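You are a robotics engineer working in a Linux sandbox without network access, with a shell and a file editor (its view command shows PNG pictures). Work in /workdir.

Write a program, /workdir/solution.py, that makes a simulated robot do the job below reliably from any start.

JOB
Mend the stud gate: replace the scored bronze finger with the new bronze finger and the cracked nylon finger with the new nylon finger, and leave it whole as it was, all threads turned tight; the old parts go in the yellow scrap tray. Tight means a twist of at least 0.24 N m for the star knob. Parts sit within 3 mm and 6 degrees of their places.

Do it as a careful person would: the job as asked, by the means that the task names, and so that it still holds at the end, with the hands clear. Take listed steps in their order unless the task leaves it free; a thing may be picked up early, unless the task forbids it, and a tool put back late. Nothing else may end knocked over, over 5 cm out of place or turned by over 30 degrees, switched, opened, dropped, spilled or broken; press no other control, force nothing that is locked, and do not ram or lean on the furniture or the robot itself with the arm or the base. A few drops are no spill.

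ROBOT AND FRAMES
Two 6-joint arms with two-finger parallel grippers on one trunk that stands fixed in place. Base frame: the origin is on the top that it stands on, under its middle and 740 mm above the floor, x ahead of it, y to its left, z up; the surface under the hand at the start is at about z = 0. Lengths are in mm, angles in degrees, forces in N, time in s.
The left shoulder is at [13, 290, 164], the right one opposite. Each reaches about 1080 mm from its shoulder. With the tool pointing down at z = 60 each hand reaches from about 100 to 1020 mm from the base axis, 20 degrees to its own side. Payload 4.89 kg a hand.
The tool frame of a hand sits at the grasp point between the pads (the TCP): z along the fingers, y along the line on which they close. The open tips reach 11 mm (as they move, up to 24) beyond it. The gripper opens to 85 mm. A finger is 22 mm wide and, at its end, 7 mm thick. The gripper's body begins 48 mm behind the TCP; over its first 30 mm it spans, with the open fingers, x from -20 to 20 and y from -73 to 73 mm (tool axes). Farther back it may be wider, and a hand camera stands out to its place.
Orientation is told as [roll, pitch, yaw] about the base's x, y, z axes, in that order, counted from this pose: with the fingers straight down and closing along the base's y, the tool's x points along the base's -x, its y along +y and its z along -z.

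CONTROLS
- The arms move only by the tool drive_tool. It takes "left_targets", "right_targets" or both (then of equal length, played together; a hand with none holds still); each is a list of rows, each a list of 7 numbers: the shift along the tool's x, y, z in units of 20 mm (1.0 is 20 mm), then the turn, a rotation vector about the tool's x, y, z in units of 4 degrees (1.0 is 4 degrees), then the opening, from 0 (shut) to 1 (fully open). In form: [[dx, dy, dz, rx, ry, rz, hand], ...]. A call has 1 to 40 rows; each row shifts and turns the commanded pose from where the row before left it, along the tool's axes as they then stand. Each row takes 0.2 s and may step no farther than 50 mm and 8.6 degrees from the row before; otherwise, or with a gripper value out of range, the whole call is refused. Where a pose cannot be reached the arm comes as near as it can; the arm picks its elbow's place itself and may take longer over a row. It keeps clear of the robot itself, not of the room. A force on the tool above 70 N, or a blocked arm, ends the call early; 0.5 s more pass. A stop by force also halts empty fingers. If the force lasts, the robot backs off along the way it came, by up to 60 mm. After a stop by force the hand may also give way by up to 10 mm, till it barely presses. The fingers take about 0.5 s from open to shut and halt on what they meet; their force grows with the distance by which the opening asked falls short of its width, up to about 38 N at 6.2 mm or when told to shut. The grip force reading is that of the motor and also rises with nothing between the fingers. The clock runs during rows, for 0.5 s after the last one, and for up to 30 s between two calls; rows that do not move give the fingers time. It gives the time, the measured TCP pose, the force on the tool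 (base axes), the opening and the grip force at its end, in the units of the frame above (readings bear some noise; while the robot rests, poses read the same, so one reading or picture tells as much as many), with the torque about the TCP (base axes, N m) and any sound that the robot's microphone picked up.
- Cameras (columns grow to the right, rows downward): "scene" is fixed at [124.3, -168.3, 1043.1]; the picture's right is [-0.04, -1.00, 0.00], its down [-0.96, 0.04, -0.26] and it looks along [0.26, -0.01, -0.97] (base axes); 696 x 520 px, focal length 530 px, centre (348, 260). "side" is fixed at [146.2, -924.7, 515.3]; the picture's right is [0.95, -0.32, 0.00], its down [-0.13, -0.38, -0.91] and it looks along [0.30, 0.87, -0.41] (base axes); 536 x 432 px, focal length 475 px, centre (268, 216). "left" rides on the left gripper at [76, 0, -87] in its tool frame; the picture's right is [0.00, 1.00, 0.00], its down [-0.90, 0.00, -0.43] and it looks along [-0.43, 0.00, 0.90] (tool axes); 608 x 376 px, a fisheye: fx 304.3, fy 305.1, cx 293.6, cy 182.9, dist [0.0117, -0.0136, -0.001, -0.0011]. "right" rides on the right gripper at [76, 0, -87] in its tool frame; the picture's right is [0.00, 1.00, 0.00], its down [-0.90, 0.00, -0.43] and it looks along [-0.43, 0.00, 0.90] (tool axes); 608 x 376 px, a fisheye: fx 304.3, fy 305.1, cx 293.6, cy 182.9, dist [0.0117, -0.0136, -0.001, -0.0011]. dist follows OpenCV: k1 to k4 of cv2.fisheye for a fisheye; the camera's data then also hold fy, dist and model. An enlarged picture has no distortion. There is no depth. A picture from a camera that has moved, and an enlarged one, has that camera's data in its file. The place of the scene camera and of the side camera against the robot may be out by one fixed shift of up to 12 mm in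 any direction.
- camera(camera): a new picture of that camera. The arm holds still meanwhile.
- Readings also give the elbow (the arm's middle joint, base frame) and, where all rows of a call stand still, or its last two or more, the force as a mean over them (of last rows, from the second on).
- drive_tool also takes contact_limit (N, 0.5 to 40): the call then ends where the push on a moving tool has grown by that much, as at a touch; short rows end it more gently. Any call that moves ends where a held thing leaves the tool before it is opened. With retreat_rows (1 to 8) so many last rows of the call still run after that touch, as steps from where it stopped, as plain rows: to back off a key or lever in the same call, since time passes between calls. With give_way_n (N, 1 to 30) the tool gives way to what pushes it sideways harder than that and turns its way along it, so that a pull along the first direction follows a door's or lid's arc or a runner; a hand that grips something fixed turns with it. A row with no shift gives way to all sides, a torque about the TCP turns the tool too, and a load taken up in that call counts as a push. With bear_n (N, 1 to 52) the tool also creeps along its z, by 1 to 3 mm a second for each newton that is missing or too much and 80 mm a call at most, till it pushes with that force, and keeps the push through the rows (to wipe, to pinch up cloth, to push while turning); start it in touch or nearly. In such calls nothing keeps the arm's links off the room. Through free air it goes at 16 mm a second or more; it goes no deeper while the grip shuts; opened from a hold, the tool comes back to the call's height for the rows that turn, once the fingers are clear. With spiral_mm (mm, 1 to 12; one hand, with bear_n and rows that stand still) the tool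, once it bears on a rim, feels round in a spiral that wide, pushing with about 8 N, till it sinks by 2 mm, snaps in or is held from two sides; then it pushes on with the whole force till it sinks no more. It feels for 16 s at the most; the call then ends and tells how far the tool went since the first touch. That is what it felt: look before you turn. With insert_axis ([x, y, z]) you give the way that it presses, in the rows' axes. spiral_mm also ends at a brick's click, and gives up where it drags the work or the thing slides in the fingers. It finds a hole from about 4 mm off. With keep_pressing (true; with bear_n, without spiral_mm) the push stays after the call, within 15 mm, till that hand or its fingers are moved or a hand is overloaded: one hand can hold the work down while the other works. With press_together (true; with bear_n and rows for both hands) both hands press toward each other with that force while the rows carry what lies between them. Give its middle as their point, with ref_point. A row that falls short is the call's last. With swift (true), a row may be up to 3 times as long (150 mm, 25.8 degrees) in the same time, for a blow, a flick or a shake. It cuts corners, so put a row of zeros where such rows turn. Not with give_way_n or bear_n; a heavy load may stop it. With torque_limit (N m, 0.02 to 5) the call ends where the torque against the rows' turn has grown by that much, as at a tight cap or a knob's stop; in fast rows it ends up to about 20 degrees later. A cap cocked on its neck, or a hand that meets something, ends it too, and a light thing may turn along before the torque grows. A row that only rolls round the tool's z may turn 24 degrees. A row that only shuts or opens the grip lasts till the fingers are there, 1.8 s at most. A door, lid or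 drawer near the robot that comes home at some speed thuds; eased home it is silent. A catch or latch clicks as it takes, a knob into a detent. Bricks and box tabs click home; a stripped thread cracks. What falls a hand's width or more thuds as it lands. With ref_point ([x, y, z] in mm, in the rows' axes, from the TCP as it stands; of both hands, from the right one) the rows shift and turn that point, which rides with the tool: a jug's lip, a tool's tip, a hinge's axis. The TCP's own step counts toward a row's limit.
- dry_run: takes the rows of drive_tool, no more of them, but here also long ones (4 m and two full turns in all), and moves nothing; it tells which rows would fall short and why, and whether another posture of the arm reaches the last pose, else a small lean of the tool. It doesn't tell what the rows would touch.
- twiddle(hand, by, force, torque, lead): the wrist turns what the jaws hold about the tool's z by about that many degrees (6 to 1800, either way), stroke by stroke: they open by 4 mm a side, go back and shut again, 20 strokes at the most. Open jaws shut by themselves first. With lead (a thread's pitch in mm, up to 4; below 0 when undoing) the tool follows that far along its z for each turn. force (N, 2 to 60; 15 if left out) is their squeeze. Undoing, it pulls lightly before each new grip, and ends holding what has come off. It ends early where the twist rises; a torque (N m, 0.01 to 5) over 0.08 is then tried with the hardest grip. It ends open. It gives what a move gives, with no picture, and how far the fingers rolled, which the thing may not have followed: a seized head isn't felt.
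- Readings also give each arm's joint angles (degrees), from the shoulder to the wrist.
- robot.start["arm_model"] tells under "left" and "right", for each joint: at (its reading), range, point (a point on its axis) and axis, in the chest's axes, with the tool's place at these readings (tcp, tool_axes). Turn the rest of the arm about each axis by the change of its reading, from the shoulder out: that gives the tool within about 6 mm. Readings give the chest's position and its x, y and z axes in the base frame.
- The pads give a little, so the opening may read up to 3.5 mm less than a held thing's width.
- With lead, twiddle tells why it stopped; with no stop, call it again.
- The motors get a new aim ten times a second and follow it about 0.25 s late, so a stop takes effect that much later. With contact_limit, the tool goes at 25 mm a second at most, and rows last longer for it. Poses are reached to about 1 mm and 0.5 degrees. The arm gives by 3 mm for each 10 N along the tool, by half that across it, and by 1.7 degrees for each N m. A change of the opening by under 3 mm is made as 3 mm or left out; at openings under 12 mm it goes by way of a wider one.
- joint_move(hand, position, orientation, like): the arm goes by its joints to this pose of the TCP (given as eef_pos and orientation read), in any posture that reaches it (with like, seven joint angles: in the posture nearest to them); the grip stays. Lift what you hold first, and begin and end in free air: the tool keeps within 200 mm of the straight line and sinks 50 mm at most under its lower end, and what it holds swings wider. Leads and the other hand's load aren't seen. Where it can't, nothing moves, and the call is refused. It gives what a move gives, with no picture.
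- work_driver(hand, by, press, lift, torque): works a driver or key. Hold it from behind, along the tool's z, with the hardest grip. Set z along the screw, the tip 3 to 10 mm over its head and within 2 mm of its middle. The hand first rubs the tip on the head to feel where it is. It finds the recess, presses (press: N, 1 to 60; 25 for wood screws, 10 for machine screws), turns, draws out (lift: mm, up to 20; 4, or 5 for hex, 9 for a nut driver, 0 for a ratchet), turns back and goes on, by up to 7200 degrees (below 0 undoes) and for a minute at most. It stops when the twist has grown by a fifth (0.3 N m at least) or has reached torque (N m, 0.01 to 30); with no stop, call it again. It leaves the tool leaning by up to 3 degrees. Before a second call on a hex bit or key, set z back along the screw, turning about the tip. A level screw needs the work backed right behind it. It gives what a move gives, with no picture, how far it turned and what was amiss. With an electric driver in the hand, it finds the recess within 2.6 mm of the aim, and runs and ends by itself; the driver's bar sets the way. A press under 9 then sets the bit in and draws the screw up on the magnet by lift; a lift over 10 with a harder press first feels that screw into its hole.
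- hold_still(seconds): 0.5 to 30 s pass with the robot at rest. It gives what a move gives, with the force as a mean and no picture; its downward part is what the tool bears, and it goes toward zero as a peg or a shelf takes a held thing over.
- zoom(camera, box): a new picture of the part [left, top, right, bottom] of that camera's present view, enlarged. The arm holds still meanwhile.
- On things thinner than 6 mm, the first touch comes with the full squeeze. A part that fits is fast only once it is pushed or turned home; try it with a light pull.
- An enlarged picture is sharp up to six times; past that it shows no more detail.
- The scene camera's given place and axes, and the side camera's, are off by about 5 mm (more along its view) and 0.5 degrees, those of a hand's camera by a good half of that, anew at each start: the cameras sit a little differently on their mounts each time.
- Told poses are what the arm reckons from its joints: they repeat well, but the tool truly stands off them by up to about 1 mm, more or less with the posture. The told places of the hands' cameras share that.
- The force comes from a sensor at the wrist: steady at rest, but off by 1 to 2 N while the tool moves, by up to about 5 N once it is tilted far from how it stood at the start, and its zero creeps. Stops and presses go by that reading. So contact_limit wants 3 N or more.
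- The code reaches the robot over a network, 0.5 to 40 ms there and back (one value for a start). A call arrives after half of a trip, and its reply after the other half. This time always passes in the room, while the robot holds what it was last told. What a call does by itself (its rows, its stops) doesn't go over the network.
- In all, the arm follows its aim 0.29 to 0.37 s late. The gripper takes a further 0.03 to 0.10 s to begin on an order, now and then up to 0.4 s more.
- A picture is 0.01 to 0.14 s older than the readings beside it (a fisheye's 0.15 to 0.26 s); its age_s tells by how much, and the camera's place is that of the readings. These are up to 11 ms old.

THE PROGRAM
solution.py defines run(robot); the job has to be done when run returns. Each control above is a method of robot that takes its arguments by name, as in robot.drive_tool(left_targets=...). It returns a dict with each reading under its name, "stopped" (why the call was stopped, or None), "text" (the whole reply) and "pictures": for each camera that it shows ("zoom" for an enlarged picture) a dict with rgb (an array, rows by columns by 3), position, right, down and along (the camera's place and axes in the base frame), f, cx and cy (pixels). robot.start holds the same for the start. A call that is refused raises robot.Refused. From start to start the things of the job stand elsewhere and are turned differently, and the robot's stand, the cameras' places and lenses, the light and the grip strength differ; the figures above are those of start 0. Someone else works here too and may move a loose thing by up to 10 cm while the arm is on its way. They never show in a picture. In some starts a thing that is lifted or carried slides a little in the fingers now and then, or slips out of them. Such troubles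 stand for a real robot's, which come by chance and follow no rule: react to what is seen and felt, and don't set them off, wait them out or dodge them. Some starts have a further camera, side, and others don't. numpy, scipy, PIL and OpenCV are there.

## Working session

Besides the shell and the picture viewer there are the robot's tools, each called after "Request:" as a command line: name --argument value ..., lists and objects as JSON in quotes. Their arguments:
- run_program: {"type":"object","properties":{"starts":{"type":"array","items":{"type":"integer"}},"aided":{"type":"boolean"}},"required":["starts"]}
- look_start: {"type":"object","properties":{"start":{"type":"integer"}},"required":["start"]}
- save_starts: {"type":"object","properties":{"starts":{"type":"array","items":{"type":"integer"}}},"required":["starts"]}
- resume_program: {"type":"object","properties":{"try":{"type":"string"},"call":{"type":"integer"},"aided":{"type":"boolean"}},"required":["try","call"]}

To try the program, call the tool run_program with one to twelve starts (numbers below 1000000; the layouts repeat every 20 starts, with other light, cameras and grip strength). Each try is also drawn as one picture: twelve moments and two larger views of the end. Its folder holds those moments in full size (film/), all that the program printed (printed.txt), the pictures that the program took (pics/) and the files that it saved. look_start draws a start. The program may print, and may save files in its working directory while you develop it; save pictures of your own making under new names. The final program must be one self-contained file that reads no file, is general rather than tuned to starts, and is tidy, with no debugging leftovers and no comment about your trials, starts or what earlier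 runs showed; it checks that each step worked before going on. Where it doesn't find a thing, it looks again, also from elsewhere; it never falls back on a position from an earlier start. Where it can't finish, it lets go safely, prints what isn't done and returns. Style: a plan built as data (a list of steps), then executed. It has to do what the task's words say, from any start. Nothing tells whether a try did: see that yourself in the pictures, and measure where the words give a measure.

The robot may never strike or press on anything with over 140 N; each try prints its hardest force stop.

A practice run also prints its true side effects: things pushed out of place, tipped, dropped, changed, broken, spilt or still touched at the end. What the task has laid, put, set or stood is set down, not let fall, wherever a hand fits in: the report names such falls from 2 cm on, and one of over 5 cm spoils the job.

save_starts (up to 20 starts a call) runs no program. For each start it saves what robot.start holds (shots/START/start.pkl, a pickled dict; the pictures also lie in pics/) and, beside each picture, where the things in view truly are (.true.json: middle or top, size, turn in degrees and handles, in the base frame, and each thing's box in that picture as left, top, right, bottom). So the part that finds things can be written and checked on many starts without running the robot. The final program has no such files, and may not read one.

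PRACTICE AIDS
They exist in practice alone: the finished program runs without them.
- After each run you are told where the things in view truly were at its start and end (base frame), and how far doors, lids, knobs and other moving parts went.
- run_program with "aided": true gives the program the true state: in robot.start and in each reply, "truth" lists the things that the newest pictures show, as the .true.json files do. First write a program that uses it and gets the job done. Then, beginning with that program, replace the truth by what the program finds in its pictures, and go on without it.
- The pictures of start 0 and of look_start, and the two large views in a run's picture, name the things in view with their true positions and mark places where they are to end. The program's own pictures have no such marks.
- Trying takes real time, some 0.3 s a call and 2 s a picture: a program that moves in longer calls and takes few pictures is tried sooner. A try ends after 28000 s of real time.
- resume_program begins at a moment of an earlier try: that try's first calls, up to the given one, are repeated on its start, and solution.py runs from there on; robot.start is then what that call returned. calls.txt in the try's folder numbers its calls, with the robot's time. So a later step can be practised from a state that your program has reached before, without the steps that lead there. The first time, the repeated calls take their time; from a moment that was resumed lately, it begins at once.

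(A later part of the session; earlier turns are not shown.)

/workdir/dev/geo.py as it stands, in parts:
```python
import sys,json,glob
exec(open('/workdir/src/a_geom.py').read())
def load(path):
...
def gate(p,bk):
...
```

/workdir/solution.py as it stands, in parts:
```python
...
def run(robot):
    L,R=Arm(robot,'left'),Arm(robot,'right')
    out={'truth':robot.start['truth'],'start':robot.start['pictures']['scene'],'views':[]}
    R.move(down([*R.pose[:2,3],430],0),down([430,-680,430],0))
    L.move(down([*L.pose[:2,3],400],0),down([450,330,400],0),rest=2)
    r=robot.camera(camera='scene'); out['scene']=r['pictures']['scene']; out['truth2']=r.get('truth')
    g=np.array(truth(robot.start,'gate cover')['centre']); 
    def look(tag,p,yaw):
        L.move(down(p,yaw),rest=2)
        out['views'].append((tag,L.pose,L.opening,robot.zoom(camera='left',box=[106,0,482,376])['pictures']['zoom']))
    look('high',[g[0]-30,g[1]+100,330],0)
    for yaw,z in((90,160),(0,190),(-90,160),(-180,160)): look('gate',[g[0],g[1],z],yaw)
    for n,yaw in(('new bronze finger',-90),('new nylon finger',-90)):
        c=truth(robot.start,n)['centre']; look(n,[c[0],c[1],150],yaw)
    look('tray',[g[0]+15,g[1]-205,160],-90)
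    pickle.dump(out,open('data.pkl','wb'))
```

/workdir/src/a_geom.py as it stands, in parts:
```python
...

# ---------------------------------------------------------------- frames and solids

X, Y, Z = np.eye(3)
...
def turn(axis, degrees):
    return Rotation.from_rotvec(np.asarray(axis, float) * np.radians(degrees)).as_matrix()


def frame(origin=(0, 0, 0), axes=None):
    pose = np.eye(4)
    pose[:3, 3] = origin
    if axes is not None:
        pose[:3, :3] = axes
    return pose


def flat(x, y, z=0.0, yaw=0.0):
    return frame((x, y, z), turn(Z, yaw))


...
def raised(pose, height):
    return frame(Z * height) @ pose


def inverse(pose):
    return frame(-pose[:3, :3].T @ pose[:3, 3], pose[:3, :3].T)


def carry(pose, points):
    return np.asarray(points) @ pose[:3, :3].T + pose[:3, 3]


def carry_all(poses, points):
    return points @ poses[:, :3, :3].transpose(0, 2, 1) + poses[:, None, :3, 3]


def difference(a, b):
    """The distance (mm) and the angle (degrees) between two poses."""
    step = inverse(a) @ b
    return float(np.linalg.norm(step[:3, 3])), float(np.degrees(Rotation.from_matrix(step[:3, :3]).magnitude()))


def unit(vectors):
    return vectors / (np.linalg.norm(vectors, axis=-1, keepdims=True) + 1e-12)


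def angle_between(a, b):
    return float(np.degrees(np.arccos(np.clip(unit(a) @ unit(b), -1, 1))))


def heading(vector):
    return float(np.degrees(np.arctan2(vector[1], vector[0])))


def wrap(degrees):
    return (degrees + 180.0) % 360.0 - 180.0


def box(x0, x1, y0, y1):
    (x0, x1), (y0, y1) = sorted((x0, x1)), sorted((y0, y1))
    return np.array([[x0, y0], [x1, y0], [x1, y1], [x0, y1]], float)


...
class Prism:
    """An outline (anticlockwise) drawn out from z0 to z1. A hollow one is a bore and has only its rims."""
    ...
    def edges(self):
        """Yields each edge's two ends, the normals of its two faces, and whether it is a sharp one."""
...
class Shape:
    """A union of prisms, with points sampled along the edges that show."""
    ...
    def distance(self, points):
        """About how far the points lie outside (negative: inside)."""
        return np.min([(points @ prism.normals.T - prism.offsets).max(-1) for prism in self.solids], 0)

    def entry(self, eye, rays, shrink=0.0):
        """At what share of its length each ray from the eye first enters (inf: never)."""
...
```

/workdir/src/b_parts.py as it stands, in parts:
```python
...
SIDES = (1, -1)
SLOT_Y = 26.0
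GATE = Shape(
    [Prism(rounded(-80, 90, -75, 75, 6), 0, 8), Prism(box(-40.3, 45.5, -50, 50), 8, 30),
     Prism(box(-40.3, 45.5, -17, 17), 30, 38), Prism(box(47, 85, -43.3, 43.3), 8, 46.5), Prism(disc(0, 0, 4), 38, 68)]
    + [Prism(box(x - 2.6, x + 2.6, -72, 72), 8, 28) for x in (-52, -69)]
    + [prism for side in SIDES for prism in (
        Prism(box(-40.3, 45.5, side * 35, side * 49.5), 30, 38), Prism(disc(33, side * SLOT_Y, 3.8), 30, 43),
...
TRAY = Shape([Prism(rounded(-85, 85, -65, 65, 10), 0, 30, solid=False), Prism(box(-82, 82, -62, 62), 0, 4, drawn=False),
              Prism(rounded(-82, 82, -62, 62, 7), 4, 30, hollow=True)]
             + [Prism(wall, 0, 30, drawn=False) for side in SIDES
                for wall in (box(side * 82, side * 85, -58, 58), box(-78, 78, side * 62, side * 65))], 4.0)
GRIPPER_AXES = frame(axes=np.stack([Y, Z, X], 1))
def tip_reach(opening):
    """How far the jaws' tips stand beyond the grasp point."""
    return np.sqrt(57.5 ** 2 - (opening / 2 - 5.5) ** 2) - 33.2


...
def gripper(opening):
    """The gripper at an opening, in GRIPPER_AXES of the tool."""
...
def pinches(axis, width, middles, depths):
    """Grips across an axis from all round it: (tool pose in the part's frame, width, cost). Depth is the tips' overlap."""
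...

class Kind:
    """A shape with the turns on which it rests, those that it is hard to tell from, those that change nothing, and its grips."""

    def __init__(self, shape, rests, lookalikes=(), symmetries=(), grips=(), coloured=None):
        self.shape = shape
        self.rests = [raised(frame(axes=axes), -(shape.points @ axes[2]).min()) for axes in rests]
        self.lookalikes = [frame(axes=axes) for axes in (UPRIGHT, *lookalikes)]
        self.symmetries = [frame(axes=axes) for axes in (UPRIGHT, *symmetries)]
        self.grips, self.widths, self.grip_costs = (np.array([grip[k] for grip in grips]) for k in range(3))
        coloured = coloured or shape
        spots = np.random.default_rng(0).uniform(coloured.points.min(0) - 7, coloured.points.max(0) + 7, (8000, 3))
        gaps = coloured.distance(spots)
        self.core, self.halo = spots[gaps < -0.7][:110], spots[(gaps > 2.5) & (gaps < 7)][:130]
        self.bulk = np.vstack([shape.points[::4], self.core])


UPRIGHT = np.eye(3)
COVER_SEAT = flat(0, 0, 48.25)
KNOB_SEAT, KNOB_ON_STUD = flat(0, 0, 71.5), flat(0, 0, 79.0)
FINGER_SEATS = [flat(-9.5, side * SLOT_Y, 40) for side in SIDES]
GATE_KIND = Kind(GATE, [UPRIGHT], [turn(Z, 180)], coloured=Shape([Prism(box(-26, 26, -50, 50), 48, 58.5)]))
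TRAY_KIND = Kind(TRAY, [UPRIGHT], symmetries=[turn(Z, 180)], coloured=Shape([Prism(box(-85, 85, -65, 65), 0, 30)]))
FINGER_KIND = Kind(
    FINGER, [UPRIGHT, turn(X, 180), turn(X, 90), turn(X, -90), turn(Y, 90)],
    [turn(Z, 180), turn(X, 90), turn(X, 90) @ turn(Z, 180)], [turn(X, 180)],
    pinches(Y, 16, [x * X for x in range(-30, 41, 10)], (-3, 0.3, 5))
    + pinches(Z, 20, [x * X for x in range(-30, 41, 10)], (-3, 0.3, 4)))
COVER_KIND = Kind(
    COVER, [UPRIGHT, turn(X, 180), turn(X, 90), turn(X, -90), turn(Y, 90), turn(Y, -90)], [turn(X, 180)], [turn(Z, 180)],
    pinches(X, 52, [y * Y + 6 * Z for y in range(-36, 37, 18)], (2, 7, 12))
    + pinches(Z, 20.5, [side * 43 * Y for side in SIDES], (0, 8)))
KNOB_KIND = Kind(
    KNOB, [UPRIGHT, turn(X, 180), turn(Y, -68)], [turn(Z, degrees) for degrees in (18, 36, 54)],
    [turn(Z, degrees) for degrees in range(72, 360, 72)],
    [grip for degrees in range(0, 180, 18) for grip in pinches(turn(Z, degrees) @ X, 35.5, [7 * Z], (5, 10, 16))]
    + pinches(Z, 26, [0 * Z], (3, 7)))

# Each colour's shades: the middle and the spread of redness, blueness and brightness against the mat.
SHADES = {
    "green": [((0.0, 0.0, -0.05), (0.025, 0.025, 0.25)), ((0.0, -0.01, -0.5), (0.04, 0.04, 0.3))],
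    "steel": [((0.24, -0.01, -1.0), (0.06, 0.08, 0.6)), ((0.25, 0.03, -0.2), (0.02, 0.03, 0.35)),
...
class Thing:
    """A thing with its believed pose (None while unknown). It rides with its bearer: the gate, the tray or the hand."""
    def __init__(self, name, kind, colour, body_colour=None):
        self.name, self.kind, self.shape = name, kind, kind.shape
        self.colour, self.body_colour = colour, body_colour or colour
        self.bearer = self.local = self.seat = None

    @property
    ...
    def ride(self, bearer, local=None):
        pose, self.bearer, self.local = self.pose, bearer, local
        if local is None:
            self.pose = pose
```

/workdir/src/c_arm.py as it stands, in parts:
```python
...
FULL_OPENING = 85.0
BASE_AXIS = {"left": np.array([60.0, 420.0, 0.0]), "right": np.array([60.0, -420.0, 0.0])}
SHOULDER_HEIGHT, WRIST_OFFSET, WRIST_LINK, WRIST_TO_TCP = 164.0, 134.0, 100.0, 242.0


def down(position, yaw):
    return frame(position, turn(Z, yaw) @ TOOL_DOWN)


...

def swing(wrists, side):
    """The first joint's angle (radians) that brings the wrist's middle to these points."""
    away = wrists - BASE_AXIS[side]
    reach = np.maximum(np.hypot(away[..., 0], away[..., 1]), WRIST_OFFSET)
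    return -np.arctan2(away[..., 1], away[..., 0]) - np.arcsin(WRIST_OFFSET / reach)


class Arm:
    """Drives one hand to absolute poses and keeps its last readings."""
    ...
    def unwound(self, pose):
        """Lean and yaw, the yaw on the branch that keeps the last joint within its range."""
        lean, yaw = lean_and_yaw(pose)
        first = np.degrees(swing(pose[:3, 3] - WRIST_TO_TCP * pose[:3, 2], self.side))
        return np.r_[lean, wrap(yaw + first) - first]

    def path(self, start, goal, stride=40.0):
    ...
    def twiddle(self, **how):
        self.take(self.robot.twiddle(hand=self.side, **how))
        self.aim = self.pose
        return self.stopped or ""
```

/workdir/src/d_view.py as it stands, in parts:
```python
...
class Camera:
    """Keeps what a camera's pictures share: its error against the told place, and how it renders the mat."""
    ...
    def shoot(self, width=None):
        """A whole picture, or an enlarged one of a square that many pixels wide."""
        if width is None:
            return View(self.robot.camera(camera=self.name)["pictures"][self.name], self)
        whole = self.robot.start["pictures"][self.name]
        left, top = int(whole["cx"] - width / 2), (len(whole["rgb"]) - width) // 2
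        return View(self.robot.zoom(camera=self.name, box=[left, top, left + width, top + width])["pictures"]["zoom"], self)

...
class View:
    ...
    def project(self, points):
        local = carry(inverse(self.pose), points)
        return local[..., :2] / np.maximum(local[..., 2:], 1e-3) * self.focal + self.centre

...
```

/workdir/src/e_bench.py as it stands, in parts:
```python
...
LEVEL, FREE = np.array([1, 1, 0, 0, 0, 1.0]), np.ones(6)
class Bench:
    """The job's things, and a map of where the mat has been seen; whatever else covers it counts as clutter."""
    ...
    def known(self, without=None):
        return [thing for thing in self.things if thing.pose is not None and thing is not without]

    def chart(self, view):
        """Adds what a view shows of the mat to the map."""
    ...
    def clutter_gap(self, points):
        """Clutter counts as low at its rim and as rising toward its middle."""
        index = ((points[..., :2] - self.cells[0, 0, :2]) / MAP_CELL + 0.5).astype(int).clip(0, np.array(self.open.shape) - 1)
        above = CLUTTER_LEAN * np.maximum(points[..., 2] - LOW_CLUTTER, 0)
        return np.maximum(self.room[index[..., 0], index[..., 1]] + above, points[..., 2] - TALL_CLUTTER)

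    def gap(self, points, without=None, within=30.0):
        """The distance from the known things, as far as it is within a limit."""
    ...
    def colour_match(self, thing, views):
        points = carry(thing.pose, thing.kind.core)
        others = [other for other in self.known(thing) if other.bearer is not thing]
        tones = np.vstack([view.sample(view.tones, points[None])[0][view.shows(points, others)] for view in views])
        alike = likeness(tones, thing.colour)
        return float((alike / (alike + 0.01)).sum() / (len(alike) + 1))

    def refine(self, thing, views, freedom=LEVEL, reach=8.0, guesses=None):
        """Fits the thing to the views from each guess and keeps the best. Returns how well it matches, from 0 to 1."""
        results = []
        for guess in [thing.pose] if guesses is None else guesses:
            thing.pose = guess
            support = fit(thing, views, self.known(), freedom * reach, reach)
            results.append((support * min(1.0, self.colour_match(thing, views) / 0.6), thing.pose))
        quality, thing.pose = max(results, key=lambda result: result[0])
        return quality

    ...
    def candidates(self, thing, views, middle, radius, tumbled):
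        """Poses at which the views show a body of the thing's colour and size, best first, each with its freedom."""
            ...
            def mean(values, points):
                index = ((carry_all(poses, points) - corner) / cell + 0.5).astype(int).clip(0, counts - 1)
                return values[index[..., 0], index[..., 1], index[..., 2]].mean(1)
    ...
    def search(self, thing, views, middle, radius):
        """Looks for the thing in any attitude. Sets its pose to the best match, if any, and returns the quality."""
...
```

```bash
cd /workdir && python3 - <<'E'
s=open('src/b_parts.py').read()
a=s.index('class Kind:'); b=s.index("# Each colour's shades")
s=s[:a]+'''class Kind:
    """A shape and what goes with it.

    rests: the turns in which it lies still. lookalikes: turns that are easily mistaken for the true one.
    symmetries: turns that change nothing. spins: turns that it may take unnoticed. coloured: the part that bears its colour.
    """

    def __init__(self, shape, rests=(), lookalikes=(), symmetries=(), spins=(), grips=(), coloured=None):
        poses = lambda turns: [frame(axes=axes) for axes in (np.eye(3), *turns)]
        self.shape, self.lookalikes, self.symmetries, self.spins = shape, poses(lookalikes), poses(symmetries), poses(spins)
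        self.rests = [raised(pose, -carry(pose, shape.points)[:, 2].min()) for pose in poses(rests)]
        coloured = coloured or shape
        spots = np.random.default_rng(0).uniform(coloured.low - 7, coloured.high + 7, (8000, 3))
        gaps = coloured.distance(spots)
        self.core, self.halo = spots[gaps < -0.7][:110], spots[(gaps > 2.5) & (gaps < 7)][:130]
        self.bulk = np.vstack([shape.points[::4], self.core])
        self.grips = [(pose, width, cost) for pose, width, cost in grips
                      if gripper(round(width) + 2).distance(carry(inverse(pose @ GRIPPER_AXES), self.bulk)).min() > 0]


COVER_SEAT = flat(0, 0, 48.25)
KNOB_SEAT, KNOB_ON_STUD = flat(0, 0, 71.5), flat(0, 0, 79.0)
FINGER_SEATS = [flat(-9.5, side * SLOT_Y, 40) for side in SIDES]
GATE_KIND = Kind(GATE, lookalikes=[turn(Z, 180)], coloured=Shape([Prism(box(-26, 26, -50, 50), 48, 58.5)]))
TRAY_KIND = Kind(TRAY, symmetries=[turn(Z, 180)], coloured=Shape([Prism(box(-85, 85, -65, 65), 0, 30)]))
FINGER_KIND = Kind(
    FINGER, rests=[turn(X, 180), turn(X, 90), turn(X, -90), turn(Y, 90)],
    lookalikes=[turn(Z, 180), turn(X, 90), turn(X, 90) @ turn(Z, 180)], symmetries=[turn(X, 180)],
    grips=pinches(Y, 16, [x * X for x in range(-30, 41, 10)], (-3, 0.3, 5))
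    + pinches(Z, 20, [x * X for x in range(-30, 41, 10)], (-3, 0.3, 4)))
COVER_KIND = Kind(
    COVER, rests=[turn(X, 180), turn(X, 90), turn(X, -90), turn(Y, 90), turn(Y, -90)],
    lookalikes=[turn(X, 180)], symmetries=[turn(Z, 180)],
    grips=pinches(X, 52, [y * Y + 6 * Z for y in range(-36, 37, 18)], (2, 7, 12))
    + pinches(Z, 20.5, [side * 43 * Y for side in SIDES], (0, 8)))
KNOB_KIND = Kind(
    KNOB, rests=[turn(X, 180), turn(Y, -112)], lookalikes=[turn(X, 180)],
    spins=[turn(Z, degrees) for degrees in (18, -18, 36)],
    grips=[grip for degrees in range(0, 180, 18) for grip in pinches(turn(Z, degrees) @ X, 35.5, [7 * Z], (5, 10, 16))]
    + pinches(Z, 26, [0 * Z], (3, 7)))

'''+s[b:]
s=s.replace("turn(Y, -112)","turn(Y, -68)")
open('src/b_parts.py','w').write(s)
s=open('src/e_bench.py').read()
s=s.replace('''        for guess in [thing.pose] if guesses is None else guesses:
            thing.pose = guess
            support = fit(thing, views, self.known(), freedom * reach, reach)
''','''        for guess, spin in itertools.product(guesses or [thing.pose], thing.kind.spins):
            thing.pose = guess @ spin
            support = fit(thing, views, self.known(), freedom * reach, reach, pivot)
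''').replace("reach=8.0, guesses=None):","reach=8.0, guesses=None, pivot=None):")
open('src/e_bench.py','w').write(s)
s=open('src/c_arm.py').read()
s=s.replace('''def swing(wrists, side):
    """The first joint's angle (radians) that brings the wrist's middle to these points."""
    away = wrists - BASE_AXIS[side]
    reach = np.maximum(np.hypot(away[..., 0], away[..., 1]), WRIST_OFFSET)
    return -np.arctan2(away[..., 1], away[..., 0]) - np.arcsin(WRIST_OFFSET / reach)
''','''def posture(tools, side):
    """For each tool pose: the middles of the wrist's housings, the first and last joint's angles, and whether it is reached."""
    way, back = tools[:, :3, 2], -tools[:, :3, 0]
    wrist = tools[:, :3, 3] - WRIST_TO_TCP * way
    x, y, _ = (wrist - BASE_AXIS[side]).T
    first = -np.arctan2(y, x) - np.arcsin(WRIST_OFFSET / np.maximum(np.hypot(x, y), WRIST_OFFSET))
    across = np.stack([np.sin(first), np.cos(first), 0 * first], 1)
    outward = unit(np.cross(way, across))
    last = np.degrees(np.arctan2((np.cross(back, outward) * way).sum(1), (outward * back).sum(1)))
    forearm_end = wrist - WRIST_LINK * outward + WRIST_OFFSET * across
    stretch = np.linalg.norm(forearm_end - BASE_AXIS[side] - SHOULDER_HEIGHT * Z, axis=1)
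    reached = (stretch > 230) & (stretch < 800) & (np.hypot(x, y) > 230) & (abs(last) < 166)
    return np.stack([wrist, wrist - WRIST_LINK * outward, forearm_end], 1), np.degrees(first), last, reached


@functools.lru_cache(None)
def hand_outline(opening):
    """Points on the gripper, its camera and its flange, in the tool's axes."""
    points = carry(GRIPPER_AXES, gripper(opening).points)
    jaws = points[:, 2] > tip_reach(opening) - 50
    camera = list(itertools.product((50, 75, 100), (-16, 16), (-120, -80)))
    return np.vstack([points[jaws][::2], points[jaws & (points[:, 2] > tip_reach(opening) - 1)], points[~jaws][::7],
                      camera, 45 * BALL - 170 * Z])
''').replace('''        first = np.degrees(swing(pose[:3, 3] - WRIST_TO_TCP * pose[:3, 2], self.side))
        return np.r_[lean, wrap(yaw + first) - first]
''','''        _, (first,), (last,), _ = posture(pose[None], self.side)
        return np.r_[lean, last - first + wrap(yaw + first - last)]
''').replace('''164.0, 134.0, 100.0, 242.0
''','''164.0, 134.0, 100.0, 242.0
BALL = unit(np.array([way for way in itertools.product((-1, 0, 1), repeat=3) if np.count_nonzero(way) % 2], float))
''')
open('src/c_arm.py','w').write(s)
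E
cat > src/f_plan.py <<'E'


# ---------------------------------------------------------------- choosing grips, places and heights

PLAY = 14.0
MAX_LEAN = 62.0
REGRIP_COST = 25.0


class Planner:
    def __init__(self, bench, arm):
        self.bench, self.arm = bench, arm

    def gaps(self, tools, openings, without):
        """For each tool pose: the hand's gaps to the known things and to the clutter, and whether it is reached."""
        housings, _, _, reached = posture(tools, self.arm.side)
        outline = np.vstack([hand_outline(round(opening)) for opening in openings])
        points = np.hstack([carry_all(tools, outline), (housings[:, :, None] + 65 * BALL).reshape(len(tools), -1, 3)])
        return np.minimum(self.bench.gap(points, without, 12.0), points[..., 2]).min(1), self.bench.clutter_gap(points).min(1), reached

    def clear(self, tools, held):
        hard, soft, _ = self.gaps(tools, [self.arm.asked_opening], held)
        if held is not None:
            points = carry_all(tools, carry(held.local, held.kind.bulk))
            hard = np.minimum(hard, np.minimum(self.bench.gap(points, held, 14.0), points[..., 2]).min(1) - 7)
            soft = np.minimum(soft, self.bench.clutter_gap(points).min(1) - 7)
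        return (hard > 6) & (soft > 0)

    def headroom(self, tools, held):
        """By how much each tool pose has to be raised for the hand and its load to be clear of everything."""
        heights, blocked = np.zeros(len(tools)), np.arange(len(tools))
        while len(blocked):
            lifted = tools[blocked]
            lifted[:, 2, 3] += heights[blocked]
            blocked = blocked[~self.clear(lifted, held)]
            heights[blocked] += 4 + heights[blocked] // 10
        return heights

    def lookout(self, point, yaw, height, held):
        """The nearest clear and reachable pose from which the hand's camera looks down on a point."""
        inward = unit((BASE_AXIS[self.arm.side] - point) * [1, 1, 0])
        options = sorted(itertools.product(range(0, 330, 20), range(0, 200, 40), (0, 30, -30, 90, -90)),
                         key=lambda option: option[0] + 1.5 * option[1] + abs(option[2]))
        tools = np.array([down(point + (height + up) * Z + back * inward, yaw + spin) for up, back, spin in options])
        usable = self.clear(tools, held) & posture(tools, self.arm.side)[3]
        if not usable.any():
            raise Setback("there is no place to look from")
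        return tools[usable.argmax()]

    def grip_costs(self, thing, pose, grips, wanted):
        """What it costs to hold the thing at a pose with each of the wanted grips (inf: impossible)."""
        tools, widths = pose @ np.array([grip[0] for grip in grips]), np.array([grip[1] for grip in grips])
        lean = np.degrees(np.arccos(np.clip(-tools[:, 2, 2], -1, 1)))
        wanted, costs = wanted & (lean < MAX_LEAN) & posture(tools, self.arm.side)[3], np.full(len(grips), np.inf)
        for width in np.unique(widths[wanted]):
            some = np.flatnonzero(wanted & (widths == width))
            hard, soft, _ = self.gaps(tools[some], [width, width + PLAY], thing)
            cost = (lean[some] / 20) ** 2 + 0.1 * np.maximum(5 - hard, 0) + 0.08 * np.maximum(15 - soft, 0)
            costs[some] = np.where((hard > 0.3) & (soft > -25), cost, np.inf)
        return costs

    def free_spots(self, thing, near, wish, count):
        """Spots on the open mat, close to a point and with about the wished room round the thing, each with its cost."""
        spots = self.bench.cells[::3, ::3].reshape(-1, 3) + 5 * Z
        room = np.minimum(self.bench.clutter_gap(spots), self.bench.gap(spots, thing, 200.0)) - thing.shape.radius
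        stretch = np.linalg.norm(spots - BASE_AXIS[self.arm.side], axis=1)
        costs = np.linalg.norm((spots - near)[:, :2], axis=1) / 100 + 0.06 * np.maximum(wish - room, 0)
        costs[(room < 15) | (stretch < 330) | (stretch > 780)] = np.inf
        chosen = []
        while len(chosen) < count and np.isfinite(costs.min()):
            chosen.append((spots[costs.argmin()] * [1, 1, 0], costs.min()))
            costs[np.linalg.norm(spots - chosen[-1][0], axis=1) < 90] = np.inf
        return chosen

    def mat_poses(self, thing, near, rests, wish=45.0, count=3):
        """Ways to lay the thing on the open mat, each with its cost; turning it costs a little."""
        poses = [(flat(*spot, yaw) @ rest, cost) for spot, cost in self.free_spots(thing, near, wish, count)
                 for rest in rests for yaw in range(0, 360, 30)]
        return [(pose, cost + difference(pose, thing.pose)[1] / 300) for pose, cost in poses]

    def route(self, thing, goals, regrip=False):
        """The grip to use next and where to put the thing with it: a goal, or a stop on the mat for a new grip."""
        grips = list(thing.kind.grips)
        if thing.bearer is self.arm:
            grips.append((inverse(thing.local), thing.width, 0.0))
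            start = np.r_[np.full(len(grips) - 1, np.inf), 0.0]
        else:
            start = self.grip_costs(thing, thing.pose, grips, np.ones(len(grips), bool))
        own = np.array([grip[2] for grip in grips])
        table = lambda places, wanted: np.array([cost + self.grip_costs(thing, pose, grips, wanted) for pose, cost in places])
        if not np.isfinite(start).any() or not goals:
            raise Setback(f"there is no way to move the {thing.name}")
        for margin in () if regrip else (2, 1e3):
            totals = table(goals, start + own < (start + own).min() + margin) + start + own
            if np.isfinite(totals.min()):
                goal, grip = np.unravel_index(totals.argmin(), totals.shape)
                return grips[grip], goals[goal][0]
        stops = self.mat_poses(thing, thing.pose[:3, 3], thing.kind.rests, wish=90.0, count=2)
        tried = (np.arange(len(grips)) < len(thing.kind.grips)) & (own < 1.7)
        to_go, at_stops = table(goals, tried).min(0) + own, table(stops, tried | np.isfinite(start))
        for _ in range(4 if stops else 0):
            through = at_stops + own + REGRIP_COST + (at_stops + np.where(tried, to_go, np.inf)).min(1, keepdims=True)
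            to_go = np.minimum(to_go, through.min(0))
        if not stops or not np.isfinite((through + start).min()):
            raise Setback(f"there is no way to turn the {thing.name}")
        stop, grip = np.unravel_index((through + start).argmin(), through.shape)
        return grips[grip], stops[stop][0]
E
cat > src/g_job.py <<'E'


# ---------------------------------------------------------------- the job

WIDE, CLOSE = 376, 290
MATCH = 0.6
ATTEMPTS = 9
PITCH, TIGHTENING_TORQUE = 1.25, 0.4
IN_JAWS = np.array([0.5, 0.05, 0.5, 0.08, 0.7, 0.08])


class Job:
    def __init__(self, robot):
        self.arm, self.idle_arm = Arm(robot, "left"), Arm(robot, "right")
        self.hand_camera, self.scene_camera = Camera(robot, "left", self.arm), Camera(robot, "scene")
        self.gate, self.tray = Thing("stud gate", GATE_KIND, "blue", "steel"), Thing("scrap tray", TRAY_KIND, "yellow")
        self.cover, self.knob = Thing("gate cover", COVER_KIND, "blue"), Thing("star knob", KNOB_KIND, "black")
        self.old = [Thing("scored bronze finger", FINGER_KIND, "brown"), Thing("cracked nylon finger", FINGER_KIND, "khaki")]
        self.new = [Thing("new bronze finger", FINGER_KIND, "gold"), Thing("new nylon finger", FINGER_KIND, "white")]
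        for part, seat in zip([self.cover, self.knob, *self.old], [COVER_SEAT, KNOB_SEAT, *FINGER_SEATS]):
            part.seat = seat
            part.ride(self.gate, seat)
        self.bench = Bench([self.gate, self.tray, self.cover, self.knob, *self.old, *self.new])
        self.planner = Planner(self.bench, self.arm)

    @property
    def held(self):
        return next((thing for thing in self.bench.things if thing.bearer is self.arm), None)

    # -- moving

    def move(self, *goals, **how):
        """Moves the hand and tells whether it got there. Notices when its load is gone."""
        there, held = self.arm.move(*goals, **how), self.held
        if held is not None and ("left the tool" in (self.arm.stopped or "") or self.arm.opening < held.width - 7):
            held.ride(None)
            held.unsure = True
            self.arm.move(opening=held.width + PLAY, rest=5)
            self.arm.move(raised(self.arm.aim, 40), contact_limit=10)
            raise Setback(f"the {held.name} slipped out of the hand")
        return there

    def travel(self, goal, opening=None):
        """Rises clear of everything and goes to a pose, keeping low over whatever is in the way."""
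        if opening is not None and abs(opening - self.arm.asked_opening) > 1:
            self.rise()
            self.arm.asked_opening = opening
        tools = np.array([self.arm.aim] + self.arm.path(self.arm.aim, goal, 22.0))
        heights = ndimage.maximum_filter1d(self.planner.headroom(tools, self.held), 3)
        if heights[0] > 0 and not self.move(raised(tools[0], heights[0]), contact_limit=20):
            raise Setback("the hand met something as it rose")
        if not self.move(*map(raised, tools[1:], heights[1:]), *[goal][:int(heights[-1] > 0)], rest=2):
            raise Setback("the hand did not get to its place")

    def rise(self):
        height = self.planner.headroom(self.arm.aim[None], self.held)[0]
        if height > 0:
            self.move(raised(self.arm.aim, height + 10), contact_limit=20)

    def stand_aside(self):
        self.travel(down([450, 330, 400], 0))

    # -- looking

    def look(self, point, yaw, height, width):
        self.travel(self.planner.lookout(point, yaw, height, self.held), None if self.held else FULL_OPENING)
        return self.hand_camera.shoot(width)

    def look_round(self, point, height, width, count):
        """Views of a point from several sides, starting with the side that the hand is on."""
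        yaws = sorted((60, -30, -120, -195), key=lambda yaw: abs(yaw - self.arm.unwound(self.arm.aim)[3]))[:count]
        yaws = sorted(yaws, reverse=yaws[0] > np.mean(yaws))
        return [self.look(point, yaw, height, width) for yaw in yaws]

    def lies_flat(self, thing):
        return any(angle_between(thing.pose[2, :3], rest[2, :3]) < 0.5 and abs(thing.pose[2, 3] - rest[2, 3]) < 0.3
                   for rest in thing.kind.rests)

    def confirm(self, thing):
        """Checks from close by that a thing is where it is believed to be, and corrects its pose."""
        believed, level = thing.pose, self.lies_flat(thing)
        height, width = (90, CLOSE) if thing.shape.radius < 60 else (150, WIDE)
        views = self.look_round(believed[:3, 3], height, width, 1 if level else 2)
        if self.bench.refine(thing, views, LEVEL if level else FREE, 6.0) < MATCH:
            thing.pose = believed
            return False
        self.settle(thing)
        for view in views:
            self.bench.chart(view)
        return True

    def settle(self, thing):
        """Notes what bears a thing that has just been seen."""
        thing.ride(None)
        thing.unsure = False
        if thing in (self.gate, self.tray):
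            return
        on_gate = inverse(self.gate.pose) @ thing.pose
        if thing is self.knob:
            if np.hypot(*on_gate[:2, 3]) < 3.5 and on_gate[2, 3] > 66 and angle_between(on_gate[:3, 2], Z) < 14:
                thing.ride(self.gate, flat(0, 0, on_gate[2, 3], heading(on_gate[:3, 0])))
        elif thing.seat is not None and any(
                np.less(difference(on_gate @ twin, thing.seat), (2.2, 3.5)).all() for twin in thing.kind.symmetries):
            thing.ride(self.gate, thing.seat)
        elif self.tray.pose is not None:
            in_tray = carry(inverse(self.tray.pose) @ thing.pose, thing.shape.points)
            if (abs(in_tray[:, :2]) < [85, 65]).all() and in_tray[:, 2].mean() < 30:
                thing.ride(self.tray)

    def likely_places(self, thing):
        """Where to search, in turn: where the thing last was, what the scene camera suggests, then all the open mat."""
        if thing.pose is not None:
            yield thing.pose[:3, 3] * [1, 1, 0]
        if thing.pose is not None or self.overview is None:
            self.stand_aside()
            self.overview = self.scene_camera.shoot()
        poses = self.bench.candidates(thing, [self.overview], np.array([350.0, -50, 0]), 450, thing.pose is not None)
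        tried = []
        sweep = [np.array([x, y, 0.0]) for y in (0, 170, -170, 340, -340) for x in (380, 200)]
        for place in [pose[:3, 3] * [1, 1, 0] for pose, _ in poses[:4]] + sweep:
            if all(np.linalg.norm(place - other) > 70 for other in tried):
                tried.append(place)
                yield place

    def locate(self, thing):
        if thing.pose is not None and not thing.unsure and self.confirm(thing):
            return
        thing.ride(None)
        believed = thing.pose
        for place in self.likely_places(thing):
            try:
                views = self.look_round(place, 160, WIDE, 3)
                if self.bench.search(thing, views, place, 190) > MATCH - 0.1 and self.confirm(thing):
                    return
            except Setback:
                if self.held is None and self.arm.stopped:
                    self.rise()
            thing.pose = believed
        raise Stuck(f"the {thing.name} is nowhere to be seen")

    # -- handling

    def reach_for(self, thing, grip, width):
        """Brings the open jaws round a thing and checks that it is between them."""
        tool, believed = thing.pose @ grip, thing.pose
        above = tool @ frame(-55 * Z)
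        self.travel(above, width + PLAY)
        there = self.move(tool, contact_limit=8, rest=2)
        if there:
            quality = self.bench.refine(thing, [self.hand_camera.shoot(CLOSE)], LEVEL, 3.0)
            there = quality > MATCH - 0.2 and difference(believed, thing.pose)[0] < 3
        if not there or thing.bearer is self.gate:
            thing.pose = believed
        if not there:
            self.move(above)
            thing.unsure = True
            raise Setback(f"the {thing.name} is not where the hand went for it")

    def pick(self, thing, grip, width):
        self.reach_for(thing, grip, width)
        if thing is self.knob and thing.bearer is self.gate:
            self.turn_off_thread()
        else:
            self.arm.grip(0)
        if abs(self.arm.opening - width) > 3.5:
            self.let_go(width)
            thing.unsure = True
            raise Setback(f"the jaws did not close on the {thing.name}")
        offset = inverse(self.arm.pose) @ thing.pose @ grip
        thing.ride(self.arm, frame(offset[:3, 3] * [1, 0, 1]) @ inverse(grip))
        thing.width = width

    def let_go(self, width):
        self.arm.grip(width + PLAY)
        self.arm.move(self.arm.aim @ frame(-55 * Z))

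    def put(self, thing, goal, bearer):
        """Carries the held thing over its goal, checks hold and goal in a picture, and lowers it till it is borne."""
        tool = lambda: goal @ inverse(thing.local)
        height = self.planner.headroom(tool()[None], thing)[0]
        self.travel(raised(tool(), height))
        view = self.hand_camera.shoot(WIDE if bearer is self.tray else CLOSE + 40)
        self.check_hold(thing, view)
        if bearer is not None:
            goal = self.check_bearer(bearer, view) @ goal
        if np.isinf(self.planner.grip_costs(thing, goal, [(inverse(thing.local), thing.width)], np.ones(1, bool))[0]):
            raise Setback(f"the {thing.name} has slid too far in the jaws")
        self.move(raised(tool(), height - 4), rest=1)
        self.move(raised(tool(), -2.5), contact_limit=7, rest=1)
        if thing.pose[2, 3] - goal[2, 3] > 4.5:
            self.move(raised(self.arm.aim, height))
            thing.misses += 1
            raise Setback(f"the {thing.name} met something above its place")
        thing.ride(None, goal)
        thing.misses = 0
        if thing is self.knob and bearer is self.gate:
            self.arm.twiddle(by=360, force=20, torque=TIGHTENING_TORQUE, lead=PITCH)
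        self.let_go(thing.width)

    def check_hold(self, thing, view):
        self.bench.refine(thing, [view], IN_JAWS, 8.0, pivot=self.arm.pose)

    def check_bearer(self, bearer, view):
        """Fits the gate or the tray anew from where the hand stands. Returns how it has shifted."""
        believed = bearer.pose
        if bearer is self.gate:
            fit(bearer, [view], self.bench.known(), [0.7, 0.7, 0, 0, 0, 0.3], 2.5)
        elif self.bench.refine(bearer, [view]) < MATCH - 0.1:
            bearer.pose = believed
            self.locate(bearer)
            raise Setback(f"the {bearer.name} is not where it was")
        return bearer.pose @ inverse(believed)

    def bring(self, thing, bearer, goals, arrived):
        """Moves a thing till it is seen to have arrived, taking it up again after any mishap."""
        for _ in range(ATTEMPTS):
            try:
                if self.held is None:
                    self.locate(thing)
                    if arrived():
                        return
                    (grip, width, _), _ = self.planner.route(thing, goals())
                    self.pick(thing, grip, width)
                places = goals()
                _, place = self.planner.route(thing, places, regrip=thing.misses > 1)
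                self.put(thing, place, bearer if any(place is pose for pose, _ in places) else None)
            except Setback as setback:
                print(f"Trying again: {setback}.")
        raise Stuck(f"the {thing.name} could not be brought to its place")

    def turn_off_thread(self):
        start = self.arm.pose[2, 3]
        while self.arm.pose[2, 3] < start + 14:
            before = self.arm.pose[2, 3]
            if "come off" in self.arm.twiddle(by=-1080, force=20, torque=1.0, lead=-PITCH):
                self.arm.asked_opening = 0.0
                self.knob.pose = raised(self.knob.pose, KNOB_ON_STUD[2, 3] - self.knob.local[2, 3])
                return
            if self.arm.pose[2, 3] < before + 0.3:
                break
        self.arm.asked_opening = self.arm.opening

    # -- the steps

    def survey(self):
        """Clears the view, finds the gate, calibrates the hand's camera on it, and finds the tray and the new fingers."""
        self.idle_arm.move(raised(self.idle_arm.pose, 430 - self.idle_arm.pose[2, 3]), down([430, -680, 430], 0))
        self.arm.move(raised(self.arm.pose, 400 - self.arm.pose[2, 3]))
        self.stand_aside()
        self.overview = self.scene_camera.shoot()
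        self.bench.chart(self.overview)
        self.locate(self.gate)
        middle = self.gate.pose[:3, 3] + 40 * Z
        views = [self.look(middle + shift * unit(turn(Z, yaw) @ Y), yaw, height, CLOSE + 40)
                 for yaw, shift, height in ((-180, 30, 110), (-90, -30, 140), (0, 30, 80), (80, -30, 110))]
        if fit(self.gate, views, self.bench.known(), [8, 8, 0.2, 0, 0, 3], 8.0, mount_slack=[2.5, 2.5, 3.5, 0.4, 0.4, 0.4]) < MATCH:
            raise Stuck("the gate does not look as it should")
        matches = []
        for seats in (FINGER_SEATS, FINGER_SEATS[::-1]):
            for finger, seat in zip(self.old, seats):
                finger.local = seat
            matches.append((sum(self.bench.colour_match(finger, views) for finger in self.old), seats))
        for old, new, seat in zip(self.old, self.new, max(matches, key=lambda match: match[0])[1]):
            old.local = old.seat = new.seat = seat
        for view in views:
            self.bench.chart(view)
        for thing in (self.tray, *self.new):
            self.locate(thing)

    def set_aside(self, part):
        def arrived():
            bulk = carry(part.pose, part.kind.bulk)
            room = min(self.bench.gap(bulk, part).min(), self.bench.clutter_gap(bulk).min())
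            return self.lies_flat(part) and part.pose[2, 2] > 0.9 and room > 10

        self.bring(part, None, lambda: self.planner.mat_poses(part, self.gate.pose[:3, 3], part.kind.rests[:1]), arrived)

    def scrap(self, finger):
        def goals():
            spots = [(0, y, yaw) for y in (-30, 0, 30) for yaw in (0, 180)] + [(x, 0, yaw) for x in (-45, 45) for yaw in (90, -90)]
            poses = [self.tray.pose @ flat(x, y, 4, yaw) @ rest for x, y, yaw in spots for rest in finger.kind.rests[:4]]
            rooms = [self.bench.gap(carry(raised(pose, 12), finger.kind.bulk), finger).min() for pose in poses]
            return [(pose, difference(pose, finger.pose)[0] / 100 + difference(pose, finger.pose)[1] / 300 + 0.3 * max(12 - room, 0))
                    for pose, room in zip(poses, rooms) if room > 6]

        self.bring(finger, self.tray, goals, lambda: finger.bearer is self.tray)

    def install(self, part):
        self.bring(part, self.gate, lambda: [(self.gate.pose @ part.seat, 0.0)], lambda: part.bearer is self.gate)

    def screw_on(self, knob):
        goals = lambda: [(self.gate.pose @ KNOB_ON_STUD @ flat(0, 0, 0, yaw), abs(yaw) / 300) for yaw in range(-180, 180, 30)]
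        for _ in range(ATTEMPTS):
            self.bring(knob, self.gate, goals, lambda: knob.bearer is self.gate)
            if knob.tight and knob.local[2, 3] < KNOB_SEAT[2, 3] + 2:
                return
            try:
                self.reach_for(knob, inverse(knob.pose) @ down(knob.pose[:3, 3] + 15 * Z, heading(self.gate.pose[:3, 0])), 38)
                for _ in range(4):
                    knob.tight = "rose to the torque" in self.arm.twiddle(by=1080, force=20, torque=TIGHTENING_TORQUE, lead=PITCH)
                    if knob.tight or self.arm.pose[2, 3] < self.gate.pose[2, 3] + 84:
                        break
                self.let_go(38)
                knob.local = KNOB_SEAT
            except Setback as setback:
                print(f"Trying again: {setback}.")
        raise Stuck("the star knob could not be turned tight")


def run(robot):
    job = Job(robot)
    plan = [
        ("find the gate, the tray and the new fingers", job.survey),
        ("unscrew the star knob and set it aside", job.set_aside, job.knob),
        ("lift off the cover and set it aside", job.set_aside, job.cover),
        ("put the scored bronze finger in the scrap tray", job.scrap, job.old[0]),
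        ("fit the new bronze finger", job.install, job.new[0]),
        ("put the cracked nylon finger in the scrap tray", job.scrap, job.old[1]),
        ("fit the new nylon finger", job.install, job.new[1]),
        ("put the cover back", job.install, job.cover),
        ("screw the star knob on tight", job.screw_on, job.knob),
        ("take the hand clear", job.stand_aside),
    ]
    for number, (what, step, *things) in enumerate(plan):
        try:
            step(*things)
        except (Stuck, Setback, robot.Refused) as trouble:
            print(f"Stopped: {trouble}. Not done:", "; ".join(entry[0] for entry in plan[number:]))
            return
        print("Done:", what)
E
python3 - <<'E'
s=open('/workdir/src/a_geom.py').read()
s=s.replace('''# ---------------------------------------------------------------- frames and solids
''','''
class Setback(Exception):
    """A move went wrong in a way that a new look and another try may mend."""


class Stuck(Exception):
    """The job cannot go on."""


# ---------------------------------------------------------------- frames and solids
''')
open('/workdir/src/a_geom.py','w').write(s)
s=open('/workdir/src/b_parts.py').read()
s=s.replace('''        self.bearer = self.local = self.seat = None
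''','''        self.bearer = self.local = self.seat = self.width = None
        self.unsure, self.tight, self.misses = False, False, 0
''')
open('/workdir/src/b_parts.py','w').write(s)
E
cat > dev/hooks.py <<'E'


# ======== development hooks (not part of the final program)
import time as _time, pickle as _pickle, traceback as _tb, builtins as _bi
_LOG=open('log.txt','w'); _S=dict(t=0,truth={},n=0,depth=0,job=None,pics=0)
def _log(*a): _bi.print(f"{_S['t']:6.1f} #{_S['n']}",'  '*_S['depth'],*a,file=_LOG,flush=True)
def print(*a):
    _log('>>>',*a)
    if not str(a[0]).startswith('Done'): _bi.print(f"{_S['t']:.0f}",*a)
def _f(v): return '['+' '.join(f'{x:.1f}' for x in np.ravel(v))+']'
class _Robot:
    def __init__(s,r): s.r=r; s.start=r.start; s.Refused=r.Refused; s.note(r.start)
    def note(s,rep):
        _S['t']=rep.get('time_s',_S['t'])
        for t in rep.get('truth') or []: _S['truth'][t['name']]=t
    def __getattr__(s,name):
        def call(**kw):
            rep=getattr(s.r,name)(**kw); _S['n']+=1; s.note(rep)
            if name=='twiddle' or rep.get('stopped'): _log(name,{k:v for k,v in kw.items() if 'targets' not in k},'->',(rep.get('stopped') or '')[:70],rep.get('left_eef_pos'),'op',rep.get('left_opening'),'F',rep.get('left_ft_force'),'T',rep.get('left_torque'))
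            return rep
        return call
def _pose(th):
    if th.pose is None: return 'None'
    p=th.pose; s=f'{_f(p[:3,3])} yaw {heading(p[:3,0]):.1f} up {_f(p[2,:3]*57.3)}'
    t=_S['truth'].get(th.name)
    if t and 'centre' in t: s+=f" TRUE d{_f(p[:3,3]-t['centre'])} yaw {t['yaw']+90:.0f} tilt {t['tilt']}"
    return s
def _draw(views,th,tag):
    ims=[]
    for v in views[:4]:
        im=np.ascontiguousarray((255*(v.rgb[:,:,::-1]/255)**.7).astype(np.uint8)); K=_S['job'].bench.known()
        for m in K:
            for u in v.project(v.edges(m,K)[0]): cv2.circle(im,(int((u[0]-.5)*4),int((u[1]-.5)*4)),3,(0,0,255) if m is th else (0,255,255),-1,cv2.LINE_AA,2)
        ims.append(cv2.resize(im,(608,608)))
    cv2.imwrite(f"ov{_S['n']:03d}_{tag}.jpg",np.hstack(ims),[1,85])
def _wrap(cls,name,after=None,enter=False):
    f=getattr(cls,name)
    def g(self,*a,**k):
        nm=[x.name for x in a if isinstance(x,Thing)]
        if enter: _log(name,*nm); _S['depth']+=1
        t0=_time.process_time()
        try: r=f(self,*a,**k)
        finally: _S['depth']-=enter
        if after: after(self,r,_time.process_time()-t0,*a,**k)
        return r
    setattr(cls,name,g)
def _after_refine(b,r,dt,th,views,*a,**k):
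    if not _S.get('searching'):
        _log(f'refine {th.name} x{len(views)} q={r:.2f} col={b.colour_match(th,views):.2f}',_pose(th),f'{dt:.1f}s'); _draw(views,th,'refine')
_search=Bench.search
def _search2(b,th,views,middle,radius):
    _pickle.dump(dict(views=[{k:(np.uint8(x+.5) if k=='rgb' else np.float16(x) if k=='tones' else x) for k,x in v.__dict__.items() if k!='jaws'}|{'jaws':[j[1] for j in v.jaws]} for v in views],things={t.name:(t.pose,getattr(t.bearer,'name',None)) for t in b.things},name=th.name,middle=middle,radius=radius,truth=_S['truth'].get(th.name)),open(f"search{_S['n']:03d}.pkl",'wb')) if th.pose is not None else None
    _S['searching']=True; t0=_time.process_time(); r=_search(b,th,views,middle,radius); _S['searching']=False
    _log(f'search {th.name} at {_f(middle)} q={r:.2f}',_pose(th),f'{_time.process_time()-t0:.1f}s'); _draw(views,th,'search'); return r
Bench.search=_search2
_wrap(Bench,'refine',_after_refine)
_wrap(Planner,'route',lambda p,r,dt,th,*a,**k:_log(f'route grip {_f(r[0][0][:3,3])} way {_f(r[0][0][:3,2])} w{r[0][1]} lean {angle_between(-Z,(th.pose@r[0][0])[:3,2]):.0f}/{angle_between(-Z,(r[1]@r[0][0])[:3,2]):.0f} -> {_f(r[1][:3,3])} yaw {heading(r[1][:3,0]):.0f} up {_f(r[1][2,:3])} {dt:.1f}s'))
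for _n in ('locate','pick','put'): _wrap(Job,_n,enter=True)
_ch=Job.check_hold
def _ch2(j,th,view):
    b=th.local; r=_ch(j,th,view); d=th.local@inverse(b)
    _log('hold change',_f(th.local[:3,3]-b[:3,3]),'axis tilt',_f(np.cross(b[:3,2],th.local[:3,2])*57.3),'rot',_f(Rotation.from_matrix(d[:3,:3]).as_rotvec(degrees=True))); return r
Job.check_hold=_ch2
_wrap(Job,'check_bearer',lambda j,r,dt,b,v:_log('bearer',_pose(b)))
_wrap(Job,'let_go',lambda j,r,dt,w:None)
_lg=Job.let_go
def _lg2(j,*a): _log('let go at',_f(j.arm.pose[:3,3]),'F',_f(j.arm.force),'op',j.arm.opening); return _lg(j,*a)
Job.let_go=_lg2
_wrap(Job,'survey',lambda j,r,dt:_log('gate',_pose(j.gate),'mount',_f(j.hand_camera.mount),'bronze slot',j.old[0].seat[1,3]))
_init=Job.__init__
def _init2(j,robot): _init(j,robot); _S['job']=j
Job.__init__=_init2
_run=run
def run(robot):
    try: _run(_Robot(robot))
    except Exception: _log(_tb.format_exc()); raise
    _log('cpu',_time.process_time())
E
cat > dev/build.sh <<'E'
#!/bin/bash
cd /workdir; cat src/*.py "$@" > solution.py; (cd /tmp && PYTHONDONTWRITEBYTECODE=1 python3 -c "
import time;t=time.time()
exec(compile(open('/workdir/solution.py').read(),'solution.py','exec'));print('built',len(open('/workdir/solution.py').readlines()),'lines, load',round(time.time()-t,1),'s',[len(k.grips) for k in (FINGER_KIND,COVER_KIND,KNOB_KIND)],len(hand_outline(30)))")
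E
chmod +x dev/build.sh; dev/build.sh dev/hooks.py
```

```text
0 built 1223 lines, load 1.7 s [2196, 704, 1536] 127
```

Request:
run_program --starts '[20]' --aided true

```text
start 20: the program ran to its end; ended at 360 s after 103 calls; force stops 0; side effects: gate cover is still touched; picture: runs/011_start20/film.png
truly, at the start (base frame, mm): new bronze finger middle [286.0, 42.0, 10.0], turned -103.0 degrees; new nylon finger middle [421.0, 129.0, 10.0], turned 147.0 degrees; gate cover middle [330.0, -80.0, 48.0], turned -90.0 degrees; star knob middle [330.0, -80.0, 72.0], turned -90.0 degrees; scored bronze finger middle [320.0, -54.0, 40.0], turned -90.0 degrees; cracked nylon finger middle [320.0, -106.0, 40.0], turned -90.0 degrees; gate scrap top [345.0, -285.0, 4.0], turned -90.0 degrees; stud gate leaflet middle [639.0, -188.0, 133.0], turned -82.0 degrees; tape measure middle [470.0, 343.0, 33.0], turned -85.0 degrees; yellow scrap tray middle [345.0, -285.0, 15.0], turned -90.0 degrees; orange valve middle [385.0, -485.0, 24.0], turned -89.0 degrees; red valve middle [385.0, -543.0, 24.0], turned -87.0 degrees; white valve middle [263.0, -485.0, 24.0], turned -95.0 degrees
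truly, at the end (base frame, mm): new bronze finger middle [286.0, 42.0, 10.0], turned -103.0 degrees; new nylon finger middle [421.0, 129.0, 10.0], turned 147.0 degrees; gate cover middle [163.0, -199.0, 30.0], turned -90.0 degrees; star knob middle [169.0, -82.0, 13.0], turned -156.0 degrees; scored bronze finger middle [320.0, -54.0, 40.0], turned -90.0 degrees; cracked nylon finger middle [320.0, -106.0, 40.0], turned -90.0 degrees; gate scrap top [345.0, -285.0, 4.0], turned -90.0 degrees; yellow scrap tray middle [345.0, -285.0, 15.0], turned -90.0 degrees; white valve middle [263.0, -485.0, 24.0], turned -95.0 degrees; green valve middle [263.0, -543.0, 24.0], turned -93.0 degrees; orange valve middle [385.0, -485.0, 24.0], turned -89.0 degrees; torch middle [130.0, 183.0, 22.0], turned -100.0 degrees; valve island leaflet middle [584.0, -830.0, 133.0], turned -90.0 degrees; red valve middle [385.0, -543.0, 24.0], turned -87.0 degrees; blue valve middle [263.0, -601.0, 24.0], turned -91.0 degrees; yellow valve middle [385.0, -601.0, 24.0], turned -85.0 degrees
353 Trying again: the hand did not get to its place.
354 Trying again: the hand did not get to its place.
355 Trying again: the hand did not get to its place.
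356 Trying again: the hand did not get to its place.
357 Trying again: the hand did not get to its place.
358 Trying again: the hand did not get to its place.
358 Trying again: the hand did not get to its place.
359 Trying again: the hand did not get to its place.
360 Trying again: the hand did not get to its place.
360 Stopped: the gate cover could not be brought to its place. Not done: lift off the cover and set it aside; put the scored bronze finger in the scrap tray; fit the new bronze finger; put the cracked nylon finger in the scrap tray; fit the new nylon finger; put the cover back; screw the star knob on tight; take the hand clear
```

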